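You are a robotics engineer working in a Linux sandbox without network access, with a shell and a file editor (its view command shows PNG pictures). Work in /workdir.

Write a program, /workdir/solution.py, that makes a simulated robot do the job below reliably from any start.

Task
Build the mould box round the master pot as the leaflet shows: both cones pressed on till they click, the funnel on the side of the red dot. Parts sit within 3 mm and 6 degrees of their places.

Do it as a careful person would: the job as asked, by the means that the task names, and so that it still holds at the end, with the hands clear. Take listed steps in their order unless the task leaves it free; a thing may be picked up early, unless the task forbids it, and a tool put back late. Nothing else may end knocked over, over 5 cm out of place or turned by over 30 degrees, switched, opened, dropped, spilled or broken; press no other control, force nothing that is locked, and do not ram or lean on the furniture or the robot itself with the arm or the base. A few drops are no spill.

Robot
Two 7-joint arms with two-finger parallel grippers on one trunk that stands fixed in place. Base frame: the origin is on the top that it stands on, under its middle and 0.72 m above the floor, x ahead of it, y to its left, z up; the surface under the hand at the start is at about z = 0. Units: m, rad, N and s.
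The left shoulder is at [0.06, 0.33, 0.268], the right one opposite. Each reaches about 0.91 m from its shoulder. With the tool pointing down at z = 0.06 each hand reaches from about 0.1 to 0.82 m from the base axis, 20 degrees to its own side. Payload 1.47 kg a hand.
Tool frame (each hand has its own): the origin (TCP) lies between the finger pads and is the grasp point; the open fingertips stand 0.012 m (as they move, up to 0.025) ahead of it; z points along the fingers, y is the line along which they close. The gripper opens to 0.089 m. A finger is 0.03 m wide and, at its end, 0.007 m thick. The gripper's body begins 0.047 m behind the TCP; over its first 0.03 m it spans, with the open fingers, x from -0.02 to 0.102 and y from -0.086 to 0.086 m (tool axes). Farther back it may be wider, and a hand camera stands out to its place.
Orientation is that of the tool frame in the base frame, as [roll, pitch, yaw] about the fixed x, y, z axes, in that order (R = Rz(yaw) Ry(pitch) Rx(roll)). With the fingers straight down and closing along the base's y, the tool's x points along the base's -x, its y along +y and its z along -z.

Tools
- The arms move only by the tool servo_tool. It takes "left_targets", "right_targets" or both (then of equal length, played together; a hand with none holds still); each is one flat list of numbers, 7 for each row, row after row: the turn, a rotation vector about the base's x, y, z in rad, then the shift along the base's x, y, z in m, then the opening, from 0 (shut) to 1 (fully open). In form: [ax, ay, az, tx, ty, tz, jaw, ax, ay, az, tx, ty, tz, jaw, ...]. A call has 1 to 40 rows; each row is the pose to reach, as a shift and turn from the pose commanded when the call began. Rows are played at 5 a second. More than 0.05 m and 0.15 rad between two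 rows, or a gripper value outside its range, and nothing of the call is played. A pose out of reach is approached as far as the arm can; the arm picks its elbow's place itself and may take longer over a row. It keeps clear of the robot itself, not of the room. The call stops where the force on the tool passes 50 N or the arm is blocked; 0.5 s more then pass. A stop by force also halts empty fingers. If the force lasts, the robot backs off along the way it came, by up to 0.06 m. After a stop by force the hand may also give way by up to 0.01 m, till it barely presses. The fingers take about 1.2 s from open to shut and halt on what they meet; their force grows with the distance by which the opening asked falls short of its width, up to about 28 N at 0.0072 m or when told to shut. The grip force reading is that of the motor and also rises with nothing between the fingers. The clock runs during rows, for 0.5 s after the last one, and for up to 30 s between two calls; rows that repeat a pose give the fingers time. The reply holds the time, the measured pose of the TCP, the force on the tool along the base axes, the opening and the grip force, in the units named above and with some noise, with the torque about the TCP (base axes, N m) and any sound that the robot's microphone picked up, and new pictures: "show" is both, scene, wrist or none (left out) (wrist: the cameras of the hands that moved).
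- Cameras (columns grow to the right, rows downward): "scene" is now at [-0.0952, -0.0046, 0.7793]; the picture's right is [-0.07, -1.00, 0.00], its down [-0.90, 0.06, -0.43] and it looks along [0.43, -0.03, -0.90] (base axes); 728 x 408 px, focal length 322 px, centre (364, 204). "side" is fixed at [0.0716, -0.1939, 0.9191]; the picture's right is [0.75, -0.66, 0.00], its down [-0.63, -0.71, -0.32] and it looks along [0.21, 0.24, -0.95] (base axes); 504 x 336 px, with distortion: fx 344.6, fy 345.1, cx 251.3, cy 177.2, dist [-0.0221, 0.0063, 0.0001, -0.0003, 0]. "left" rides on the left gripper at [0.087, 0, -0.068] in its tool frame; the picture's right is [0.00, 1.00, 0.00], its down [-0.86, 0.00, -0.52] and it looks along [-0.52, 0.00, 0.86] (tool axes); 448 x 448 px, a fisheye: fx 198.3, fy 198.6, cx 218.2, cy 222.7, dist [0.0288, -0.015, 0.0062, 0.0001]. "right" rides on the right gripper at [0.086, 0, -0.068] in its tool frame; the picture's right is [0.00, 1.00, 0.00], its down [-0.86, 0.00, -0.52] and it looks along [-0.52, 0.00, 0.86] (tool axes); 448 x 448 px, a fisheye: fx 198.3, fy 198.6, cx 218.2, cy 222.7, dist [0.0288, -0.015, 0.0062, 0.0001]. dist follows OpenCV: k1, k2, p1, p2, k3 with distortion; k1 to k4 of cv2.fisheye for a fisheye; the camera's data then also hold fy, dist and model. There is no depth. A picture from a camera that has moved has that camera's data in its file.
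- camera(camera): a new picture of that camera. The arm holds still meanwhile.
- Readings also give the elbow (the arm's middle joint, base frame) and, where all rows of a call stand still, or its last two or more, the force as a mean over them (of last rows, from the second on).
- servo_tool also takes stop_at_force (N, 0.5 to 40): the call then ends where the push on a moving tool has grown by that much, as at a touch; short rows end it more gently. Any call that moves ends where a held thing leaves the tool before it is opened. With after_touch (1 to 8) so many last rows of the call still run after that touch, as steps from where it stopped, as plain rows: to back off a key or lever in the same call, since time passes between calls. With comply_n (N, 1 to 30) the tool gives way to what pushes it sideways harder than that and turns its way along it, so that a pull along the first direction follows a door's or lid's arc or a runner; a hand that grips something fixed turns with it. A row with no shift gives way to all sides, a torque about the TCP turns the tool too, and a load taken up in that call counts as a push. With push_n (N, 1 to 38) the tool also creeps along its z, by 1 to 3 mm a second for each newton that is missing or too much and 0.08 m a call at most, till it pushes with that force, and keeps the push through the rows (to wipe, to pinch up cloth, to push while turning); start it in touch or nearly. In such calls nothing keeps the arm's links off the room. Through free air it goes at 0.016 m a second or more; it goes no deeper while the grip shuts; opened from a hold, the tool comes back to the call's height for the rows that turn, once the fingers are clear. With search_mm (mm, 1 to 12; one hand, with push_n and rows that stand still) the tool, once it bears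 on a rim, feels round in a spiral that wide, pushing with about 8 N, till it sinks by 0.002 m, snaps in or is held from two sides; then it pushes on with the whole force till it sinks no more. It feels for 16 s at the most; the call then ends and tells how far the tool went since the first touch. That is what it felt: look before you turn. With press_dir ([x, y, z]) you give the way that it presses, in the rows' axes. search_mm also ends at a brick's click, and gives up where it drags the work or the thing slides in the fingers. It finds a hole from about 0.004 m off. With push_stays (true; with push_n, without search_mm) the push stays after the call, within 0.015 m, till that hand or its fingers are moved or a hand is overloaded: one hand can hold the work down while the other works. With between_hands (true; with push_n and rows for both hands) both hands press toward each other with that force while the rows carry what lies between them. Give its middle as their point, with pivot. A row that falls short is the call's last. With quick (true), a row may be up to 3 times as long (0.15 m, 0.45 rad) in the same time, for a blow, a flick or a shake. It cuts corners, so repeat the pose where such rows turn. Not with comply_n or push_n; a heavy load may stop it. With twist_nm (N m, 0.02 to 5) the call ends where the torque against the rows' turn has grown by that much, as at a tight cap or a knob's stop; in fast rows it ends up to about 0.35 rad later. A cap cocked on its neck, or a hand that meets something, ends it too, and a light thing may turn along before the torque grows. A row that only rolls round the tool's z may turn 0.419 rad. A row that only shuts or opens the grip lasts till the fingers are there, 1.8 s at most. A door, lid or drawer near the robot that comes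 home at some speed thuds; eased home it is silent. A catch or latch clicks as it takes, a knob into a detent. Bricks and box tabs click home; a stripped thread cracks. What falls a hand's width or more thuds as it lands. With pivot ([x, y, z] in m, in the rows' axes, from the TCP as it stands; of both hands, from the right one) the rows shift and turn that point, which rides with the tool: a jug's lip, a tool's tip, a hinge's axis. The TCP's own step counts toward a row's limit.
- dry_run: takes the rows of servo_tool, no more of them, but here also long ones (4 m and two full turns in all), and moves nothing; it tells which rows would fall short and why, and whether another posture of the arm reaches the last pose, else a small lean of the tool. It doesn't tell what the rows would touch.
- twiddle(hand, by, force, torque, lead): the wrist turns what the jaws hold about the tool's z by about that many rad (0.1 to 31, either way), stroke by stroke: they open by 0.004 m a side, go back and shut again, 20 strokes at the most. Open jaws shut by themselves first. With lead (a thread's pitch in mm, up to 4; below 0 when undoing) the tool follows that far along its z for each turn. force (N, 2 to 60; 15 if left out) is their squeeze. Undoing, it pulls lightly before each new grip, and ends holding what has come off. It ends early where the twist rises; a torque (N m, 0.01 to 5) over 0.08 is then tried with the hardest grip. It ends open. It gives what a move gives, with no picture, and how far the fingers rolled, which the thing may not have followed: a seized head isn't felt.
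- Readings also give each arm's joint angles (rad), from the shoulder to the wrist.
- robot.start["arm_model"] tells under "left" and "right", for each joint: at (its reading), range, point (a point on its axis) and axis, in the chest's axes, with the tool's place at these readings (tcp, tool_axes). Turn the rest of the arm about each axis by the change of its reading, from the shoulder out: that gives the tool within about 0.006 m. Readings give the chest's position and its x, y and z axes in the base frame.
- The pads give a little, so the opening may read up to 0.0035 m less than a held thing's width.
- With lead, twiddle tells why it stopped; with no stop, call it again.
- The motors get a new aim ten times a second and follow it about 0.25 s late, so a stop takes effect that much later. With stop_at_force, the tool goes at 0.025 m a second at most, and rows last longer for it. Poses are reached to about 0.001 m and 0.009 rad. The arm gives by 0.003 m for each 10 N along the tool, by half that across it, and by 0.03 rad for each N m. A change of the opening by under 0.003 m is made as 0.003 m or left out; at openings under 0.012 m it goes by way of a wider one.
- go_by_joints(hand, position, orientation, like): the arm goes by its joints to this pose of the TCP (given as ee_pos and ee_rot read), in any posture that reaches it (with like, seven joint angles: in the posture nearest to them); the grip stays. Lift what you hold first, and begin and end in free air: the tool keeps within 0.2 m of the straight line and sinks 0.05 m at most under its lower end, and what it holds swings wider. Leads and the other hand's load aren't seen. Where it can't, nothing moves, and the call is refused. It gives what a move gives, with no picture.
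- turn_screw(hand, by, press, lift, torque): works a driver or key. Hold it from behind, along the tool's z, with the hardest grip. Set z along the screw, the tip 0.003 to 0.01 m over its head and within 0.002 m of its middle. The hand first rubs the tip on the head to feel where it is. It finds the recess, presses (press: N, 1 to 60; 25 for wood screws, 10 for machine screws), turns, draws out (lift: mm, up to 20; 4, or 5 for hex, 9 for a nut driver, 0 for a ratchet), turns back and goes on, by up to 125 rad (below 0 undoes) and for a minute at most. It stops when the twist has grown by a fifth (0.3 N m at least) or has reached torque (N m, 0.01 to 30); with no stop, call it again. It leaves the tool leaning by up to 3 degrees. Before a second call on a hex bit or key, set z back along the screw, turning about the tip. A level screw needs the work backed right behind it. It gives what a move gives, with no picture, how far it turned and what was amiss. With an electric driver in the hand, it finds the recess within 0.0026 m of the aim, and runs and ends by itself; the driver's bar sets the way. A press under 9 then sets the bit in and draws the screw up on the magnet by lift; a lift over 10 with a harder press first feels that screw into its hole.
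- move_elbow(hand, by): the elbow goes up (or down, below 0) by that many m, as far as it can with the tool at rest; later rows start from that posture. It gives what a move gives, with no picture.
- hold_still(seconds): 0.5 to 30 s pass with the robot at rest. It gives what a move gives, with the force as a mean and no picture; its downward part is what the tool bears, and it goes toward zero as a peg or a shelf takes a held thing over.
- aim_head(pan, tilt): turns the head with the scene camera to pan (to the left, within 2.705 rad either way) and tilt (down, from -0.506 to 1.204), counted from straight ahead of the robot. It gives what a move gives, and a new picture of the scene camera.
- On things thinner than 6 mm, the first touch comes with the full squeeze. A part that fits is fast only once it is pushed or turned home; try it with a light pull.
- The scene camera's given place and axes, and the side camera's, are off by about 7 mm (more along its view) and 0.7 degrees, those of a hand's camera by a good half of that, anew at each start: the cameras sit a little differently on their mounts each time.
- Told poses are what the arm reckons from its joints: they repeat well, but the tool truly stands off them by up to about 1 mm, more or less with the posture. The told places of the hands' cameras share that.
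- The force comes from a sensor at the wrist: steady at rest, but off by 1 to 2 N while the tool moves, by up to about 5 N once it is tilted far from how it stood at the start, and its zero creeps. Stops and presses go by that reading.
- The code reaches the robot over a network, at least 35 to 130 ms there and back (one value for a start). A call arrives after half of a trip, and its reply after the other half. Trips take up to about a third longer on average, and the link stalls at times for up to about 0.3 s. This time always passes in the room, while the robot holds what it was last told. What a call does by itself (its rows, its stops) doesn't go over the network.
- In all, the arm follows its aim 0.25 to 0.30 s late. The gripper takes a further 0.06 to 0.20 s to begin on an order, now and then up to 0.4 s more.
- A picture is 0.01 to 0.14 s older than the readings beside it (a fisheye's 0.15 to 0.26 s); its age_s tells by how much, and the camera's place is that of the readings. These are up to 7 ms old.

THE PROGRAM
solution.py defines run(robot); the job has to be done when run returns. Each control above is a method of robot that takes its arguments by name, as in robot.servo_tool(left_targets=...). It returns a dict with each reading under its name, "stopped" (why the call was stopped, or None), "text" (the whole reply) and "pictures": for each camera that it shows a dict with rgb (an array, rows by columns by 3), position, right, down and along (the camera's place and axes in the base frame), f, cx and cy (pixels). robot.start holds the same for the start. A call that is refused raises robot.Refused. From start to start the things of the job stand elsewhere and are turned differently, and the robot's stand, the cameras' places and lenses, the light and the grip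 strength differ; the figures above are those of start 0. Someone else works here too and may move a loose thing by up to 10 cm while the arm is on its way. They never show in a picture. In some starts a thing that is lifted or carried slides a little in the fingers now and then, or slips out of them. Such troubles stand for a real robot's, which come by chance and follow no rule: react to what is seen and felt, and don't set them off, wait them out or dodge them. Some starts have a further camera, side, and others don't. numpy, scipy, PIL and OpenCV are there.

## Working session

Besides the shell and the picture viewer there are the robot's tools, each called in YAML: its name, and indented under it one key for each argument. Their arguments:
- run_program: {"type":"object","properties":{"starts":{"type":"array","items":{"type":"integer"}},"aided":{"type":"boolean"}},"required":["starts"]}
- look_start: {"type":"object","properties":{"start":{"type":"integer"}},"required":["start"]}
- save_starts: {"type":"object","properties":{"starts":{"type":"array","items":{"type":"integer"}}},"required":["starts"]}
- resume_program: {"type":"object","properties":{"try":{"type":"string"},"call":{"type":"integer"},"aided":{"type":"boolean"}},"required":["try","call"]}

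Start 0 reads:
time_s: 0.0
left_ee_pos: [0.3737, 0.1171, 0.3042]
left_ee_rot: [3.14, 0.0, -3.141]
left_force: [0.0, 0.0, 0.0]
left_ft_torque: [0.0, 0.0, 0.0]
left_opening: 0.0887
left_grip_force: 0.1
left_joint angles: [1.052, -0.368, -0.384, 2.161, -0.141, 1.328, -2.416]
left_elbow: [0.0469, 0.3921, 0.5591]
right_ee_pos: [0.4391, -0.1469, 0.2933]
right_ee_rot: [-3.14, 0.0, 3.141]
right_force: [0.0, 0.0, 0.0]
right_ft_torque: [0.0, 0.0, 0.0]
right_opening: 0.0887
right_grip_force: 0.1
right_joint angles: [1.452, -0.325, -0.876, 2.053, -0.258, 1.311, -2.471]
right_elbow: [0.093, -0.3959, 0.5559]
chest position: [0.0001, 0.0002, 0.2682]
chest axes: [[1.0, 0.0004, 0.0], [-0.0004, 1.0, 0.0], [0.0, 0.0, 1.0]]
head pan, tilt: [-0.072, 1.122]
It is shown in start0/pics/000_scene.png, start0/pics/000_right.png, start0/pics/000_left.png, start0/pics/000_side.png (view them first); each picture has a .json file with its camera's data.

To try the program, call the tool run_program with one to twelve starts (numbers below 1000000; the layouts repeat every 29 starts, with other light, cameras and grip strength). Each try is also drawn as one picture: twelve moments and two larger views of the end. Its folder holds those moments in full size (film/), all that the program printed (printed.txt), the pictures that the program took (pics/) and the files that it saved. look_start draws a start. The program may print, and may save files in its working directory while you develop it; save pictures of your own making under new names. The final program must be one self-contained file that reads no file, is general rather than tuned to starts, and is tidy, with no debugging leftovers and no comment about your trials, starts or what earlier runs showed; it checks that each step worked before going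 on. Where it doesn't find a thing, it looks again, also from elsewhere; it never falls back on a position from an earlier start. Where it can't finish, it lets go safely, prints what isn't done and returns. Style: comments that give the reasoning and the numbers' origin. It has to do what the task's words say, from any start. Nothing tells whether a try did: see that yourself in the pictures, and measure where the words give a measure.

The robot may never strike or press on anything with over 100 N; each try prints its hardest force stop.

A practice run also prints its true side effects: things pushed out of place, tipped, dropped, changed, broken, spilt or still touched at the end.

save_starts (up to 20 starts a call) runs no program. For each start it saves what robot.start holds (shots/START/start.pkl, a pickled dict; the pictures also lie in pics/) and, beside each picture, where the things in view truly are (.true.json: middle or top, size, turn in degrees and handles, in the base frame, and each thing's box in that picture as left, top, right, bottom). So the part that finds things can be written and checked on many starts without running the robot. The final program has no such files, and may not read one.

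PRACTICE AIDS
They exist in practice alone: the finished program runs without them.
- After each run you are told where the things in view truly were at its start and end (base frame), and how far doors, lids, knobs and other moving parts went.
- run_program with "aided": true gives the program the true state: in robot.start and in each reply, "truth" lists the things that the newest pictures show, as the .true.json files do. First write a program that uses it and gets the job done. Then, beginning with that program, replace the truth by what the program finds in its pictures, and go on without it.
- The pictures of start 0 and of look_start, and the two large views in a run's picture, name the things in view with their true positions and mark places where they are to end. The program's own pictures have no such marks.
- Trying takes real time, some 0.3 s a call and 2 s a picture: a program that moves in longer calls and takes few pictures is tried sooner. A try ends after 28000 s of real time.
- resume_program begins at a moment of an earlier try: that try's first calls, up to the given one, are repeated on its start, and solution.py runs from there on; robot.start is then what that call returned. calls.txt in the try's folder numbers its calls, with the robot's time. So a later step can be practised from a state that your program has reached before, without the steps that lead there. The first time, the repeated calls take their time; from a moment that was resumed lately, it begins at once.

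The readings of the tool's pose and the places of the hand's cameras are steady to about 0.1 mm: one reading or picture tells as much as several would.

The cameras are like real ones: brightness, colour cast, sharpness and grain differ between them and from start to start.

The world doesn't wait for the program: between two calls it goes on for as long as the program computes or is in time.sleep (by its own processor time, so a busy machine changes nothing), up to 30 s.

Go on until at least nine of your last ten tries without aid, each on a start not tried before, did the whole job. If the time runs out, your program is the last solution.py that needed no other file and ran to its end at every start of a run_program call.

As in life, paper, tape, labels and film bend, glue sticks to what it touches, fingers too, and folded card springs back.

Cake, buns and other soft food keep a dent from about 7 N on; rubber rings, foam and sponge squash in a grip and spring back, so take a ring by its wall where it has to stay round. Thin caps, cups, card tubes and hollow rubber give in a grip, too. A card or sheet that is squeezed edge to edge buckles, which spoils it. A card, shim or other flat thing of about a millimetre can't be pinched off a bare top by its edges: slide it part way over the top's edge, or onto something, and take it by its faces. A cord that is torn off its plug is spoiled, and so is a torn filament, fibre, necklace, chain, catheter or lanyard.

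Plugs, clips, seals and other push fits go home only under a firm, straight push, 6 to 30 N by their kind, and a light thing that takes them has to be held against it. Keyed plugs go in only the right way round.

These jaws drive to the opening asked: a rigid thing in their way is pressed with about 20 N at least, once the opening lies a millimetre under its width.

```bash
cd /workdir; ls -laR . | head -60; for f in start0/pics/*.json; do echo $f; cat $f; echo; done; nproc; free -g; python -V; pip list 2>/dev/null
```

```text
.:
total 16
drwxr-xr-x  4 agent agent 4096 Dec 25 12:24 .
drwxr-xr-x 22 root  root  4096 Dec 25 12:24 ..
drwxr-xr-x  2 agent agent 4096 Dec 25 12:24 pics
drwxr-xr-x  3 agent agent 4096 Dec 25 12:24 start0

./pics:
total 8
drwxr-xr-x 2 agent agent 4096 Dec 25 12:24 .
drwxr-xr-x 4 agent agent 4096 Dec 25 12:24 ..

./start0:
total 12
drwxr-xr-x 3 agent agent 4096 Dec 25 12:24 .
drwxr-xr-x 4 agent agent 4096 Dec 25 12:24 ..
drwxr-xr-x 2 agent agent 4096 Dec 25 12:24 pics

./start0/pics:
total 1268
drwxr-xr-x 2 agent agent   4096 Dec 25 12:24 .
drwxr-xr-x 3 agent agent   4096 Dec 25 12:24 ..
-rw-r--r-- 1 agent agent    271 Jan  1  1970 000_left.json
-rw-r--r-- 1 agent agent 313534 Jan  1  1970 000_left.png
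-rw-r--r-- 1 agent agent    273 Jan  1  1970 000_right.json
-rw-r--r-- 1 agent agent 278115 Jan  1  1970 000_right.png
-rw-r--r-- 1 agent agent    199 Jan  1  1970 000_scene.json
-rw-r--r-- 1 agent agent 414030 Jan  1  1970 000_scene.png
-rw-r--r-- 1 agent agent    275 Jan  1  1970 000_side.json
-rw-r--r-- 1 agent agent 259229 Jan  1  1970 000_side.png
start0/pics/000_left.json
{"position": [0.2875, 0.1158, 0.3719], "right": [-0.0004, 1.0, 0.0018], "down": [0.8555, -0.0006, 0.5178], "along": [0.5178, 0.0018, -0.8555], "f": 198.3, "cx": 218.2, "cy": 222.7, "fy": 198.6, "dist": [0.0288, -0.015, 0.0062, 0.0001], "model": "fisheye", "age_s": 0.221}
start0/pics/000_right.json
{"position": [0.3535, -0.1479, 0.3614], "right": [-0.0007, 1.0, -0.0022], "down": [0.8558, 0.0017, 0.5174], "along": [0.5174, -0.0015, -0.8558], "f": 198.3, "cx": 218.2, "cy": 222.7, "fy": 198.6, "dist": [0.0288, -0.015, 0.0062, 0.0001], "model": "fisheye", "age_s": 0.218}
start0/pics/000_scene.json
{"position": [-0.0952, -0.0046, 0.7793], "right": [-0.0705, -0.9975, 0.0], "down": [-0.8991, 0.0635, -0.433], "along": [0.432, -0.0305, -0.9014], "f": 321.6, "cx": 364.0, "cy": 204.0, "age_s": 0.026}
start0/pics/000_side.json
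{"position": [0.0716, -0.1939, 0.9191], "right": [0.7505, -0.6608, 0.0], "down": [-0.6252, -0.71, -0.3241], "along": [0.2142, 0.2432, -0.946], "f": 344.6, "cx": 251.3, "cy": 177.2, "fy": 345.1, "dist": [-0.0221, 0.0063, 0.0001, -0.0003, 0], "model": "radial", "age_s": 0.084}
2
               total        used        free      shared  buff/cache   available
Mem:               3           0           3           0           0           3
Swap:              0           0           0
Python 3.13.15
```

View /workdir/start0/pics/000_scene.png

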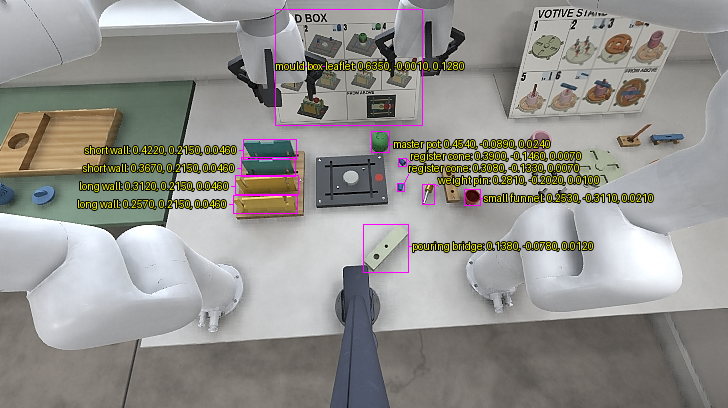

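View /workdir/start0/pics/000_right.png

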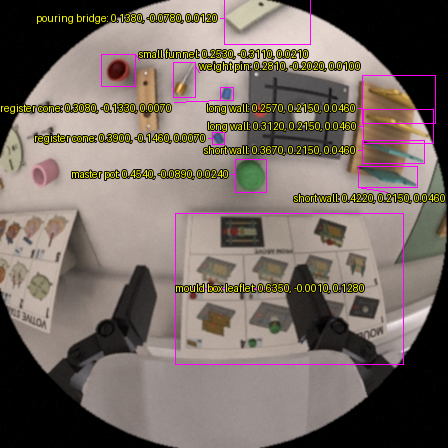

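View /workdir/start0/pics/000_left.png

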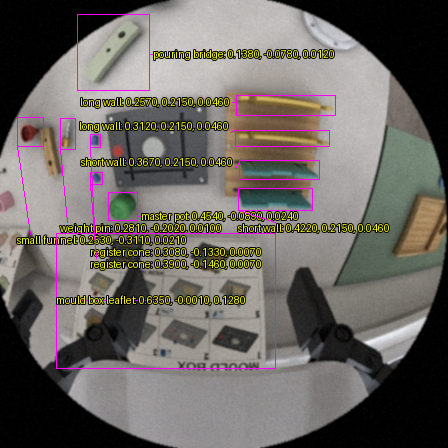

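View /workdir/start0/pics/000_side.png

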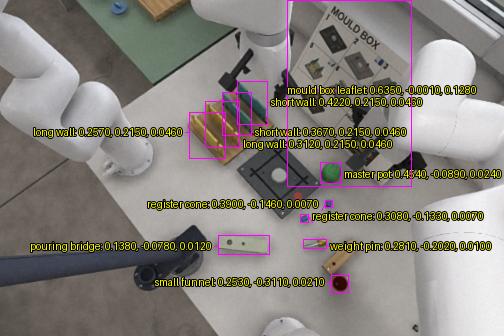

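save_starts:
  starts: [0,1,2,3,4,5,6,7,8,9,10,11,12,13,14,15,16,17,18,19]

```text
shots/0: start.pkl, pics/000_scene.true.json, pics/000_right.true.json, pics/000_left.true.json, pics/000_side.true.json
shots/1: start.pkl, pics/000_scene.true.json, pics/000_right.true.json, pics/000_left.true.json, pics/000_side.true.json
shots/2: start.pkl, pics/000_scene.true.json, pics/000_right.true.json, pics/000_left.true.json, pics/000_side.true.json
shots/3: start.pkl, pics/000_scene.true.json, pics/000_right.true.json, pics/000_left.true.json, pics/000_side.true.json
shots/4: start.pkl, pics/000_scene.true.json, pics/000_right.true.json, pics/000_left.true.json, pics/000_side.true.json
shots/5: start.pkl, pics/000_scene.true.json, pics/000_right.true.json, pics/000_left.true.json, pics/000_side.true.json
shots/6: start.pkl, pics/000_scene.true.json, pics/000_right.true.json, pics/000_left.true.json, pics/000_side.true.json
shots/7: start.pkl, pics/000_scene.true.json, pics/000_right.true.json, pics/000_left.true.json, pics/000_side.true.json
shots/8: start.pkl, pics/000_scene.true.json, pics/000_right.true.json, pics/000_left.true.json, pics/000_side.true.json
shots/9: start.pkl, pics/000_scene.true.json, pics/000_right.true.json, pics/000_left.true.json, pics/000_side.true.json
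shots/10: start.pkl, pics/000_scene.true.json, pics/000_right.true.json, pics/000_left.true.json, pics/000_side.true.json
shots/11: start.pkl, pics/000_scene.true.json, pics/000_right.true.json, pics/000_left.true.json, pics/000_side.true.json
shots/12: start.pkl, pics/000_scene.true.json, pics/000_right.true.json, pics/000_left.true.json, pics/000_side.true.json
shots/13: start.pkl, pics/000_scene.true.json, pics/000_right.true.json, pics/000_left.true.json, pics/000_side.true.json
shots/14: start.pkl, pics/000_scene.true.json, pics/000_right.true.json, pics/000_left.true.json, pics/000_side.true.json
shots/15: start.pkl, pics/000_scene.true.json, pics/000_right.true.json, pics/000_left.true.json, pics/000_side.true.json
shots/16: start.pkl, pics/000_scene.true.json, pics/000_right.true.json, pics/000_left.true.json, pics/000_side.true.json
shots/17: start.pkl, pics/000_scene.true.json, pics/000_right.true.json, pics/000_left.true.json, pics/000_side.true.json
shots/18: start.pkl, pics/000_scene.true.json, pics/000_right.true.json, pics/000_left.true.json, pics/000_side.true.json
shots/19: start.pkl, pics/000_scene.true.json, pics/000_right.true.json, pics/000_left.true.json, pics/000_side.true.json
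```

look_start:
  start: 1

```text
time_s: 0.0
left_ee_pos: [0.3392, 0.5158, 0.3529]
left_ee_rot: [-3.14, 0.0, 3.142]
left_force: [0.0, 0.0, 0.0]
left_ft_torque: [0.0, 0.0, 0.0]
left_opening: 0.0888
left_grip_force: 0.1
left_joint angles: [-0.897, -0.496, 0.229, 2.135, 0.11, 1.492, 2.438]
left_elbow: [0.0101, 0.2489, 0.55]
right_ee_pos: [0.4625, 0.0127, 0.2509]
right_ee_rot: [3.14, 0.0, -3.141]
right_force: [0.0, 0.0, 0.0]
right_ft_torque: [0.0, 0.0, 0.0]
right_opening: 0.0888
right_grip_force: 0.1
right_joint angles: [0.504, 0.187, 0.22, 1.752, -0.042, 1.208, -2.407]
right_elbow: [0.1458, -0.2691, 0.5459]
chest position: [0.0001, -0.0, 0.2679]
chest axes: [[1.0, 0.0, 0.0], [0.0, 1.0, 0.0], [0.0, 0.0, 1.0]]
head pan, tilt: [0.279, 1.11]
pictures: runs/002_start1/pics/000_scene.png, runs/002_start1/pics/000_right.png, runs/002_start1/pics/000_left.png, runs/002_start1/pics/000_side.png
```

save_starts:
  starts: [20,21,22,23,24,25,26,27,28,29,30,31,32,33,34,35,36,37,38,39]

```text
shots/20: start.pkl, pics/000_scene.true.json, pics/000_right.true.json, pics/000_left.true.json, pics/000_side.true.json
shots/21: start.pkl, pics/000_scene.true.json, pics/000_right.true.json, pics/000_left.true.json, pics/000_side.true.json
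shots/22: start.pkl, pics/000_scene.true.json, pics/000_right.true.json, pics/000_left.true.json, pics/000_side.true.json
shots/23: start.pkl, pics/000_scene.true.json, pics/000_right.true.json, pics/000_left.true.json, pics/000_side.true.json
shots/24: start.pkl, pics/000_scene.true.json, pics/000_right.true.json, pics/000_left.true.json, pics/000_side.true.json
shots/25: start.pkl, pics/000_scene.true.json, pics/000_right.true.json, pics/000_left.true.json, pics/000_side.true.json
shots/26: start.pkl, pics/000_scene.true.json, pics/000_right.true.json, pics/000_left.true.json, pics/000_side.true.json
shots/27: start.pkl, pics/000_scene.true.json, pics/000_right.true.json, pics/000_left.true.json, pics/000_side.true.json
shots/28: start.pkl, pics/000_scene.true.json, pics/000_right.true.json, pics/000_left.true.json, pics/000_side.true.json
shots/29: start.pkl, pics/000_scene.true.json, pics/000_right.true.json, pics/000_left.true.json, pics/000_side.true.json
shots/30: start.pkl, pics/000_scene.true.json, pics/000_right.true.json, pics/000_left.true.json, pics/000_side.true.json
shots/31: start.pkl, pics/000_scene.true.json, pics/000_right.true.json, pics/000_left.true.json, pics/000_side.true.json
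shots/32: start.pkl, pics/000_scene.true.json, pics/000_right.true.json, pics/000_left.true.json, pics/000_side.true.json
shots/33: start.pkl, pics/000_scene.true.json, pics/000_right.true.json, pics/000_left.true.json, pics/000_side.true.json
shots/34: start.pkl, pics/000_scene.true.json, pics/000_right.true.json, pics/000_left.true.json, pics/000_side.true.json
shots/35: start.pkl, pics/000_scene.true.json, pics/000_right.true.json, pics/000_left.true.json, pics/000_side.true.json
shots/36: start.pkl, pics/000_scene.true.json, pics/000_right.true.json, pics/000_left.true.json, pics/000_side.true.json
shots/37: start.pkl, pics/000_scene.true.json, pics/000_right.true.json, pics/000_left.true.json, pics/000_side.true.json
shots/38: start.pkl, pics/000_scene.true.json, pics/000_right.true.json, pics/000_left.true.json, pics/000_side.true.json
shots/39: start.pkl, pics/000_scene.true.json, pics/000_right.true.json, pics/000_left.true.json, pics/000_side.true.json
```

```bash
cd /workdir; ls shots/0 shots/0/pics; cat shots/0/pics/000_scene.true.json; echo; python -c "
import pickle
d=pickle.load(open('shots/0/start.pkl','rb'))
for k,v in d.items():
    if k=='pictures':
        for c,p in v.items(): print(c,{a:(b if a!='rgb' else b.shape) for a,b in p.items()})
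    else: print(k,repr(v))
"; python -c "
import cv2,numpy,scipy,PIL;print(cv2.__version__,numpy.__version__,scipy.__version__,PIL.__version__)
import importlib
for m in ['matplotlib','torch','sklearn','skimage','numba','mujoco']:
    print(m, importlib.util.find_spec(m) is not None)
"; which gcc g++ cc
```

```text
shots/0:
pics
start.pkl

shots/0/pics:
000_left.json
000_left.png
000_left.true.json
000_right.json
000_right.png
000_right.true.json
000_scene.json
000_scene.png
000_scene.true.json
000_side.json
000_side.png
000_side.true.json
{"time_s": 0.0, "things": [{"name": "master pot", "centre": [0.454, -0.089, 0.024], "size": [0.052, 0.052, 0.048], "yaw": 87.0, "tilt": 0, "foot_top_z": [0.0, 0.048], "box": [371, 131, 389, 152]}, {"name": "long wall", "centre": [0.257, 0.215, 0.046], "size": [0.14, 0.006, 0.084], "yaw": -90.0, "tilt": 0, "foot_top_z": [0.004, 0.088], "box": [233, 195, 297, 213]}, {"name": "short wall", "centre": [0.367, 0.215, 0.046], "size": [0.122, 0.006, 0.084], "yaw": -90.0, "tilt": 0, "foot_top_z": [0.004, 0.088], "box": [241, 157, 295, 176]}, {"name": "long wall", "centre": [0.312, 0.215, 0.046], "size": [0.14, 0.006, 0.084], "yaw": -90.0, "tilt": 0, "foot_top_z": [0.004, 0.088], "box": [235, 175, 298, 194]}, {"name": "short wall", "centre": [0.422, 0.215, 0.046], "size": [0.122, 0.006, 0.084], "yaw": -90.0, "tilt": 0, "foot_top_z": [0.004, 0.088], "box": [243, 139, 296, 159]}, {"name": "pouring bridge", "centre": [0.138, -0.078, 0.012], "size": [0.128, 0.034, 0.024], "yaw": 133.0, "tilt": 0, "foot_top_z": [0.0, 0.024], "box": [363, 224, 408, 272]}, {"name": "weight pin", "centre": [0.281, -0.202, 0.01], "size": [0.02, 0.02, 0.06], "yaw": 63.0, "tilt": 91, "foot_top_z": [0.0, 0.021], "box": [422, 184, 434, 204]}, {"name": "small funnel", "centre":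 [0.253, -0.311, 0.021], "size": [0.04, 0.04, 0.042], "yaw": -108.0, "tilt": 0, "foot_top_z": [0.0, 0.042], "box": [464, 189, 480, 205]}, {"name": "register cone", "centre": [0.308, -0.133, 0.007], "size": [0.016, 0.016, 0.02], "yaw": 166.0, "tilt": 95, "foot_top_z": [-0.001, 0.016], "box": [397, 183, 404, 191]}, {"name": "register cone", "centre": [0.39, -0.146, 0.007], "size": [0.016, 0.016, 0.02], "yaw": 33.0, "tilt": 95, "foot_top_z": [-0.001, 0.016], "box": [398, 158, 406, 166]}, {"name": "mould box leaflet", "centre": [0.635, -0.001, 0.128], "size": [0.42, 0.188, 0.257], "yaw": -91.0, "tilt": 0, "foot_top_z": [0.0, 0.257], "box": [275, 9, 422, 125]}]}
stopped None
text 'time_s: 0.0\nleft_ee_pos: [0.3737, 0.1171, 0.3042]\nleft_ee_rot: [3.14, 0.0, -3.141]\nleft_force: [0.0, 0.0, 0.0]\nleft_ft_torque: [0.0, 0.0, 0.0]\nleft_opening: 0.0887\nleft_grip_force: 0.1\nleft_joint angles: [1.052, -0.368, -0.384, 2.161, -0.141, 1.328, -2.416]\nleft_elbow: [0.0469, 0.3921, 0.5591]\nright_ee_pos: [0.4391, -0.1469, 0.2933]\nright_ee_rot: [-3.14, 0.0, 3.141]\nright_force: [0.0, 0.0, 0.0]\nright_ft_torque: [0.0, 0.0, 0.0]\nright_opening: 0.0887\nright_grip_force: 0.1\nright_joint angles: [1.452, -0.325, -0.876, 2.053, -0.258, 1.311, -2.471]\nright_elbow: [0.093, -0.3959, 0.5559]\nchest position: [0.0001, 0.0002, 0.2682]\nchest axes: [[1.0, 0.0004, 0.0], [-0.0004, 1.0, 0.0], [0.0, 0.0, 1.0]]\nhead pan, tilt: [-0.072, 1.122]'
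time_s 0.0
left_ee_pos [0.3737, 0.1171, 0.3042]
left_ee_rot [3.14, 0.0, -3.141]
left_force [0.0, 0.0, 0.0]
left_ft_torque [0.0, 0.0, 0.0]
left_opening 0.0887
left_grip_force 0.1
left_joint angles [1.052, -0.368, -0.384, 2.161, -0.141, 1.328, -2.416]
left_elbow [0.0469, 0.3921, 0.5591]
right_ee_pos [0.4391, -0.1469, 0.2933]
right_ee_rot [-3.14, 0.0, 3.141]
right_force [0.0, 0.0, 0.0]
right_ft_torque [0.0, 0.0, 0.0]
right_opening 0.0887
right_grip_force 0.1
right_joint angles [1.452, -0.325, -0.876, 2.053, -0.258, 1.311, -2.471]
right_elbow [0.093, -0.3959, 0.5559]
chest position [0.0001, 0.0002, 0.2682]
chest axes [[1.0, 0.0004, 0.0], [-0.0004, 1.0, 0.0], [0.0, 0.0, 1.0]]
head pan, tilt [-0.072, 1.122]
scene {'position': array([-0.0952, -0.0046,  0.7793]), 'right': array([-0.0705, -0.9975,  0.    ]), 'down': array([-0.8991,  0.0635, -0.433 ]), 'along': array([ 0.432 , -0.0305, -0.9014]), 'f': 321.6, 'cx': 364.0, 'cy': 204.0, 'age_s': 0.026, 'rgb': (408, 728, 3)}
right {'position': array([ 0.3535, -0.1479,  0.3614]), 'right': array([-7.0e-04,  1.0e+00, -2.2e-03]), 'down': array([0.8558, 0.0017, 0.5174]), 'along': array([ 0.5174, -0.0015, -0.8558]), 'f': 198.3, 'cx': 218.2, 'cy': 222.7, 'fy': 198.6, 'dist': array([ 0.0288, -0.015 ,  0.0062,  0.0001]), 'model': 'fisheye', 'age_s': 0.218, 'rgb': (448, 448, 3)}
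left {'position': array([0.2875, 0.1158, 0.3719]), 'right': array([-4.0e-04,  1.0e+00,  1.8e-03]), 'down': array([ 8.555e-01, -6.000e-04,  5.178e-01]), 'along': array([ 0.5178,  0.0018, -0.8555]), 'f': 198.3, 'cx': 218.2, 'cy': 222.7, 'fy': 198.6, 'dist': array([ 0.0288, -0.015 ,  0.0062,  0.0001]), 'model': 'fisheye', 'age_s': 0.221, 'rgb': (448, 448, 3)}
side {'position': array([ 0.0716, -0.1939,  0.9191]), 'right': array([ 0.7505, -0.6608,  0.    ]), 'down': array([-0.6252, -0.71  , -0.3241]), 'along': array([ 0.2142,  0.2432, -0.946 ]), 'f': 344.6, 'cx': 251.3, 'cy': 177.2, 'fy': 345.1, 'dist': array([-0.0221,  0.0063,  0.0001, -0.0003,  0.    ]), 'model': 'radial', 'age_s': 0.084, 'rgb': (336, 504, 3)}
arm_model {'left': {'at': [1.05226, -0.36896, -0.38362, 2.16019, -0.14102, 1.32854, -2.41536], 'range': [[-3.05433, 3.05433], [-2.02458, 2.05949], [-3.05433, 3.05433], [-0.05236, 3.15905], [-3.05433, 3.05433], [-1.65806, 3.10669], [-3.05433, 3.05433]], 'point': [[0.06, 0.33, 0.0], [0.06, 0.33, 0.0], [0.0076, 0.4218, 0.2733], [0.0472, 0.3921, 0.2909], [0.3168, 0.1672, 0.283], [0.3168, 0.1672, 0.283], [0.3737, 0.1169, 0.1859]], 'axis': [[0.0, 0.0, -1.0], [0.8686, 0.4956, 0.0], [0.1787, -0.3132, -0.9327], [0.6324, 0.7628, -0.135], [-0.7259, 0.6444, 0.2406], [0.6641, 0.7476, 0.0015], [-0.0005, -0.0016, 1.0]], 'slides': [False, False, False, False, False, False, False], 'tcp': [0.3737, 0.1171, 0.0361], 'tool_axes': [[-1.0, 0.0002, -0.0005], [0.0002, 1.0, 0.0016], [0.0005, 0.0016, -1.0]]}, 'right': {'at': [1.45264, -0.32446, -0.87703, 2.05268, -0.25796, 1.31074, -2.47174], 'range': [[-3.05433, 3.05433], [-2.02458, 2.05949], [-3.05433, 3.05433], [-0.05236, 3.15905], [-3.05433, 3.05433], [-1.65806, 3.10669], [-3.05433, 3.05433]], 'point': [[0.06, -0.33, 0.0], [0.06, -0.33, 0.0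], [0.049, -0.4227, 0.2778], [0.0928, -0.3959, 0.2885], [0.3796, -0.1939, 0.2723], [0.3796, -0.1939, 0.2723], [0.4391, -0.1469, 0.1751]], 'axis': [[0.0, 0.0, 1.0], [-0.993, 0.118, 0.0], [-0.0376, -0.3165, 0.9479], [-0.549, 0.7991, 0.245], [0.7573, 0.5997, -0.2587], [-0.6211, 0.7837, -0.0014], [-0.0004, -0.0021, -1.0]], 'slides': [False, False, False, False, False, False, False], 'tcp': [0.4391, -0.1472, 0.0253], 'tool_axes': [[-1.0, -0.0003, 0.0004], [-0.0003, 1.0, -0.0021], [-0.0004, -0.0021, -1.0]]}}
4.12.0 2.3.5 1.16.1 12.3.0
matplotlib False
torch False
sklearn False
skimage False
numba False
mujoco Truewhich: no gcc in (/usr/local/sbin:/usr/local/bin:/usr/sbin:/usr/bin:/sbin:/bin)
which: no g++ in (/usr/local/sbin:/usr/local/bin:/usr/sbin:/usr/bin:/sbin:/bin)
which: no cc in (/usr/local/sbin:/usr/local/bin:/usr/sbin:/usr/bin:/sbin:/bin)
```

View /workdir/runs/002_start1/pics/000_scene.png

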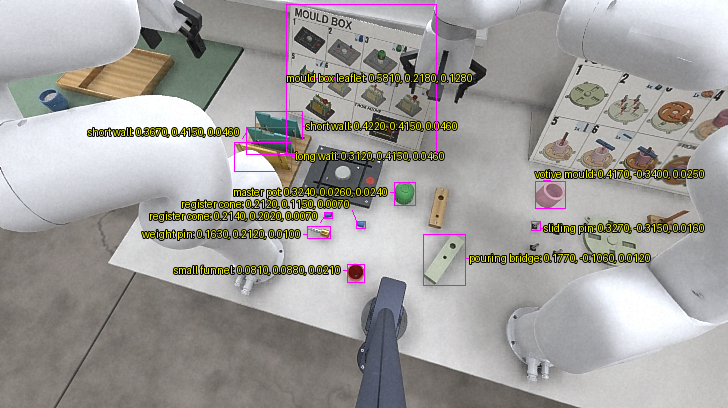

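```bash
cd /workdir; mkdir -p tools view; cat > tools/mont.py <<'E'
import cv2,numpy as np,sys
def mont(ims,cols,out,scale=1,labels=None):
    ims=[cv2.resize(i,None,fx=scale,fy=scale,interpolation=cv2.INTER_CUBIC if scale>1 else cv2.INTER_AREA) for i in ims]
    h=max(i.shape[0] for i in ims);w=max(i.shape[1] for i in ims)
    rows=(len(ims)+cols-1)//cols
    M=np.zeros((rows*h,cols*w,3),np.uint8)
    for k,i in enumerate(ims):
        r,c=divmod(k,cols);M[r*h:r*h+i.shape[0],c*w:c*w+i.shape[1]]=i
        if labels: cv2.putText(M,str(labels[k]),(c*w+4,r*h+16),0,0.55,(0,255,255),2)
    cv2.imwrite(out,M)
if __name__=='__main__':
    out,cols,scale=sys.argv[1],int(sys.argv[2]),float(sys.argv[3])
    mont([cv2.imread(f) for f in sys.argv[4:]],cols,out,scale,[f.split('/')[-1][:-4] if 'shots' not in f else f.split('/')[1] for f in sys.argv[4:]])
E
python tools/mont.py view/a.png 2 1 $(for i in 0 1 2 3 4 5 6 7; do echo shots/$i/pics/000_scene.png; done)
python tools/mont.py view/b.png 2 1 $(for i in 8 9 10 11 12 13 14 15; do echo shots/$i/pics/000_scene.png; done)
python - <<'E'
import json,glob
for s in range(40):
    T={}
    for f in glob.glob(f'shots/{s}/pics/*.true.json'):
        for t in json.load(open(f))['things']:
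            T[(t['name'],tuple(t['centre']))]=t
    print('--',s,'side' if glob.glob(f'shots/{s}/pics/*side.png') else '')
    if s<6:
      for k in sorted(T): t=T[k];print('  ',t['name'],t['centre'],t['size'],t['yaw'],t['tilt'],t['foot_top_z'],{a:b for a,b in t.items() if a not in('name','centre','size','yaw','tilt','foot_top_z','box')})
E
```

```text
-- 0 side
   long wall [0.257, 0.215, 0.046] [0.14, 0.006, 0.084] -90.0 0 [0.004, 0.088] {}
   long wall [0.312, 0.215, 0.046] [0.14, 0.006, 0.084] -90.0 0 [0.004, 0.088] {}
   master pot [0.454, -0.089, 0.024] [0.052, 0.052, 0.048] 87.0 0 [0.0, 0.048] {}
   mould box leaflet [0.635, -0.001, 0.128] [0.42, 0.188, 0.257] -91.0 0 [0.0, 0.257] {}
   pouring bridge [0.138, -0.078, 0.012] [0.128, 0.034, 0.024] 133.0 0 [0.0, 0.024] {}
   register cone [0.308, -0.133, 0.007] [0.016, 0.016, 0.02] 166.0 95 [-0.001, 0.016] {}
   register cone [0.39, -0.146, 0.007] [0.016, 0.016, 0.02] 33.0 95 [-0.001, 0.016] {}
   short wall [0.367, 0.215, 0.046] [0.122, 0.006, 0.084] -90.0 0 [0.004, 0.088] {}
   short wall [0.422, 0.215, 0.046] [0.122, 0.006, 0.084] -90.0 0 [0.004, 0.088] {}
   small funnel [0.253, -0.311, 0.021] [0.04, 0.04, 0.042] -108.0 0 [0.0, 0.042] {}
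   weight pin [0.281, -0.202, 0.01] [0.02, 0.02, 0.06] 63.0 91 [0.0, 0.021] {}
-- 1 side
   long wall [0.257, 0.415, 0.046] [0.14, 0.006, 0.084] -90.0 0 [0.004, 0.088] {}
   long wall [0.312, 0.415, 0.046] [0.14, 0.006, 0.084] -90.0 0 [0.004, 0.088] {}
   master pot [0.324, 0.026, 0.024] [0.052, 0.052, 0.048] 37.0 0 [0.0, 0.048] {}
   mould box leaflet [0.581, 0.218, 0.128] [0.42, 0.188, 0.257] -95.0 0 [0.0, 0.257] {}
   pouring bridge [0.177, -0.106, 0.012] [0.128, 0.034, 0.024] -22.0 0 [0.0, 0.024] {}
   register cone [0.212, 0.115, 0.007] [0.016, 0.016, 0.02] 92.0 95 [-0.001, 0.016] {}
   register cone [0.214, 0.202, 0.007] [0.016, 0.016, 0.02] -71.0 95 [-0.001, 0.016] {}
   short wall [0.367, 0.415, 0.046] [0.122, 0.006, 0.084] -90.0 0 [0.004, 0.088] {}
   short wall [0.422, 0.415, 0.046] [0.122, 0.006, 0.084] -90.0 0 [0.004, 0.088] {}
   sliding pin [0.327, -0.315, 0.016] [0.013, 0.013, 0.032] -83.0 0 [0.0, 0.032] {}
   small funnel [0.081, 0.088, 0.021] [0.04, 0.04, 0.042] 92.0 0 [0.0, 0.042] {}
   votive mould [0.417, -0.34, 0.025] [0.054, 0.054, 0.05] 90.0 0 [0.0, 0.05] {}
   weight pin [0.163, 0.212, 0.01] [0.02, 0.02, 0.06] -3.0 91 [-0.002, 0.022] {}
-- 2 side
   long wall [0.207, 0.265, 0.046] [0.14, 0.006, 0.084] -90.0 0 [0.004, 0.088] {}
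   long wall [0.262, 0.265, 0.046] [0.14, 0.006, 0.084] -90.0 0 [0.004, 0.088] {}
   master pot [0.425, -0.204, 0.024] [0.052, 0.052, 0.048] -12.0 0 [0.0, 0.048] {}
   mould box leaflet [0.574, 0.092, 0.128] [0.42, 0.188, 0.257] -87.0 0 [0.0, 0.257] {}
   pouring bridge [0.142, -0.195, 0.012] [0.128, 0.034, 0.024] -127.0 0 [0.0, 0.024] {}
   register cone [0.147, 0.123, 0.007] [0.016, 0.016, 0.02] -149.0 95 [-0.001, 0.016] {}
   register cone [0.217, -0.074, 0.007] [0.016, 0.016, 0.02] -37.0 95 [-0.001, 0.016] {}
   short wall [0.317, 0.265, 0.046] [0.122, 0.006, 0.084] -90.0 0 [0.004, 0.088] {}
   short wall [0.372, 0.265, 0.046] [0.122, 0.006, 0.084] -90.0 0 [0.004, 0.088] {}
   small funnel [0.183, 0.017, 0.021] [0.04, 0.04, 0.042] -52.0 0 [0.0, 0.042] {}
   weight pin [0.396, -0.111, 0.01] [0.02, 0.02, 0.06] 91.0 91 [-0.004, 0.025] {}
-- 3 side
   long wall [0.257, 0.315, 0.046] [0.14, 0.006, 0.084] -90.0 0 [0.004, 0.088] {}
   long wall [0.312, 0.315, 0.046] [0.14, 0.006, 0.084] -90.0 0 [0.004, 0.088] {}
   master pot [0.153, 0.091, 0.024] [0.052, 0.052, 0.048] -132.0 0 [0.0, 0.048] {}
   mould box leaflet [0.612, 0.038, 0.128] [0.42, 0.188, 0.257] -92.0 0 [0.0, 0.257] {}
   pouring bridge [0.443, -0.106, 0.012] [0.128, 0.034, 0.024] 123.0 0 [0.0, 0.024] {}
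   register cone [0.093, 0.171, 0.007] [0.016, 0.016, 0.02] -88.0 95 [-0.001, 0.016] {}
   register cone [0.362, -0.037, 0.007] [0.016, 0.016, 0.02] -152.0 95 [-0.001, 0.016] {}
   short wall [0.367, 0.315, 0.046] [0.122, 0.006, 0.084] -90.0 0 [0.004, 0.088] {}
   short wall [0.422, 0.315, 0.046] [0.122, 0.006, 0.084] -90.0 0 [0.004, 0.088] {}
   small funnel [0.112, -0.014, 0.021] [0.04, 0.04, 0.042] 117.0 0 [0.0, 0.042] {}
   weight pin [0.186, -0.061, 0.01] [0.02, 0.02, 0.06] -152.0 91 [-0.002, 0.022] {}
-- 4 side
   long wall [0.257, 0.265, 0.046] [0.14, 0.006, 0.084] -90.0 0 [0.004, 0.088] {}
   long wall [0.312, 0.265, 0.046] [0.14, 0.006, 0.084] -90.0 0 [0.004, 0.088] {}
   master pot [0.45, -0.01, 0.024] [0.052, 0.052, 0.048] 166.0 0 [0.0, 0.048] {}
   mould box leaflet [0.604, 0.153, 0.128] [0.42, 0.188, 0.257] -91.0 0 [0.0, 0.257] {}
   pouring bridge [0.357, -0.143, 0.012] [0.128, 0.034, 0.024] 16.0 0 [0.0, 0.024] {}
   register cone [0.453, -0.134, 0.007] [0.016, 0.016, 0.02] -30.0 95 [-0.001, 0.016] {}
   register cone [0.493, -0.194, 0.007] [0.016, 0.016, 0.02] 11.0 95 [-0.001, 0.016] {}
   short wall [0.367, 0.265, 0.046] [0.122, 0.006, 0.084] -90.0 0 [0.004, 0.088] {}
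   short wall [0.422, 0.265, 0.046] [0.122, 0.006, 0.084] -90.0 0 [0.004, 0.088] {}
   small funnel [0.087, -0.061, 0.021] [0.04, 0.04, 0.042] 163.0 0 [0.0, 0.042] {}
   weight pin [0.115, -0.237, 0.01] [0.02, 0.02, 0.06] -119.0 91 [0.0, 0.021] {}
-- 5 side
   long wall [0.257, 0.165, 0.046] [0.14, 0.006, 0.084] -90.0 0 [0.004, 0.088] {}
   long wall [0.312, 0.165, 0.046] [0.14, 0.006, 0.084] -90.0 0 [0.004, 0.088] {}
   master pot [0.285, -0.229, 0.024] [0.052, 0.052, 0.048] 58.0 0 [0.0, 0.048] {}
   mould box leaflet [0.622, 0.045, 0.128] [0.42, 0.188, 0.257] -88.0 0 [0.0, 0.257] {}
   pouring bridge [0.433, -0.207, 0.012] [0.128, 0.034, 0.024] -92.0 0 [0.0, 0.024] {}
   register cone [0.323, 0.063, 0.007] [0.016, 0.016, 0.02] -20.0 95 [-0.001, 0.016] {}
   register cone [0.572, -0.225, 0.007] [0.016, 0.016, 0.02] 42.0 95 [-0.001, 0.016] {}
   short wall [0.367, 0.165, 0.046] [0.122, 0.006, 0.084] -90.0 0 [0.004, 0.088] {}
   short wall [0.422, 0.165, 0.046] [0.122, 0.006, 0.084] -90.0 0 [0.004, 0.088] {}
   sliding pin [0.267, -0.565, 0.016] [0.013, 0.013, 0.032] -91.0 0 [0.0, 0.032] {}
   sliding pin [0.327, -0.62, 0.016] [0.013, 0.013, 0.032] -87.0 0 [0.0, 0.032] {}
   sliding pin [0.327, -0.565, 0.016] [0.013, 0.013, 0.032] -83.0 0 [0.0, 0.032] {}
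   small funnel [0.141, -0.266, 0.021] [0.04, 0.04, 0.042] 56.0 0 [0.0, 0.042] {}
   votive mould [0.417, -0.59, 0.025] [0.054, 0.054, 0.05] 90.0 0 [0.0, 0.05] {}
   votive stand leaflet [0.621, -0.75, 0.128] [0.42, 0.188, 0.257] -90.0 0 [0.0, 0.257] {}
   weight pin [0.396, -0.344, 0.01] [0.02, 0.02, 0.06] -2.0 91 [-0.002, 0.022] {}
-- 6 side
-- 7 side
-- 8 side
-- 9 side
-- 10 side
-- 11 side
-- 12 side
-- 13 side
-- 14 side
-- 15 side
-- 16 side
-- 17 side
-- 18 side
-- 19 side
-- 20 side
-- 21 side
-- 22 side
-- 23 side
-- 24 side
-- 25 side
-- 26 side
-- 27 side
-- 28 side
-- 29 side
-- 30 side
-- 31 side
-- 32 side
-- 33 side
-- 34 side
-- 35 side
-- 36 side
-- 37 side
-- 38 side
-- 39 side
```

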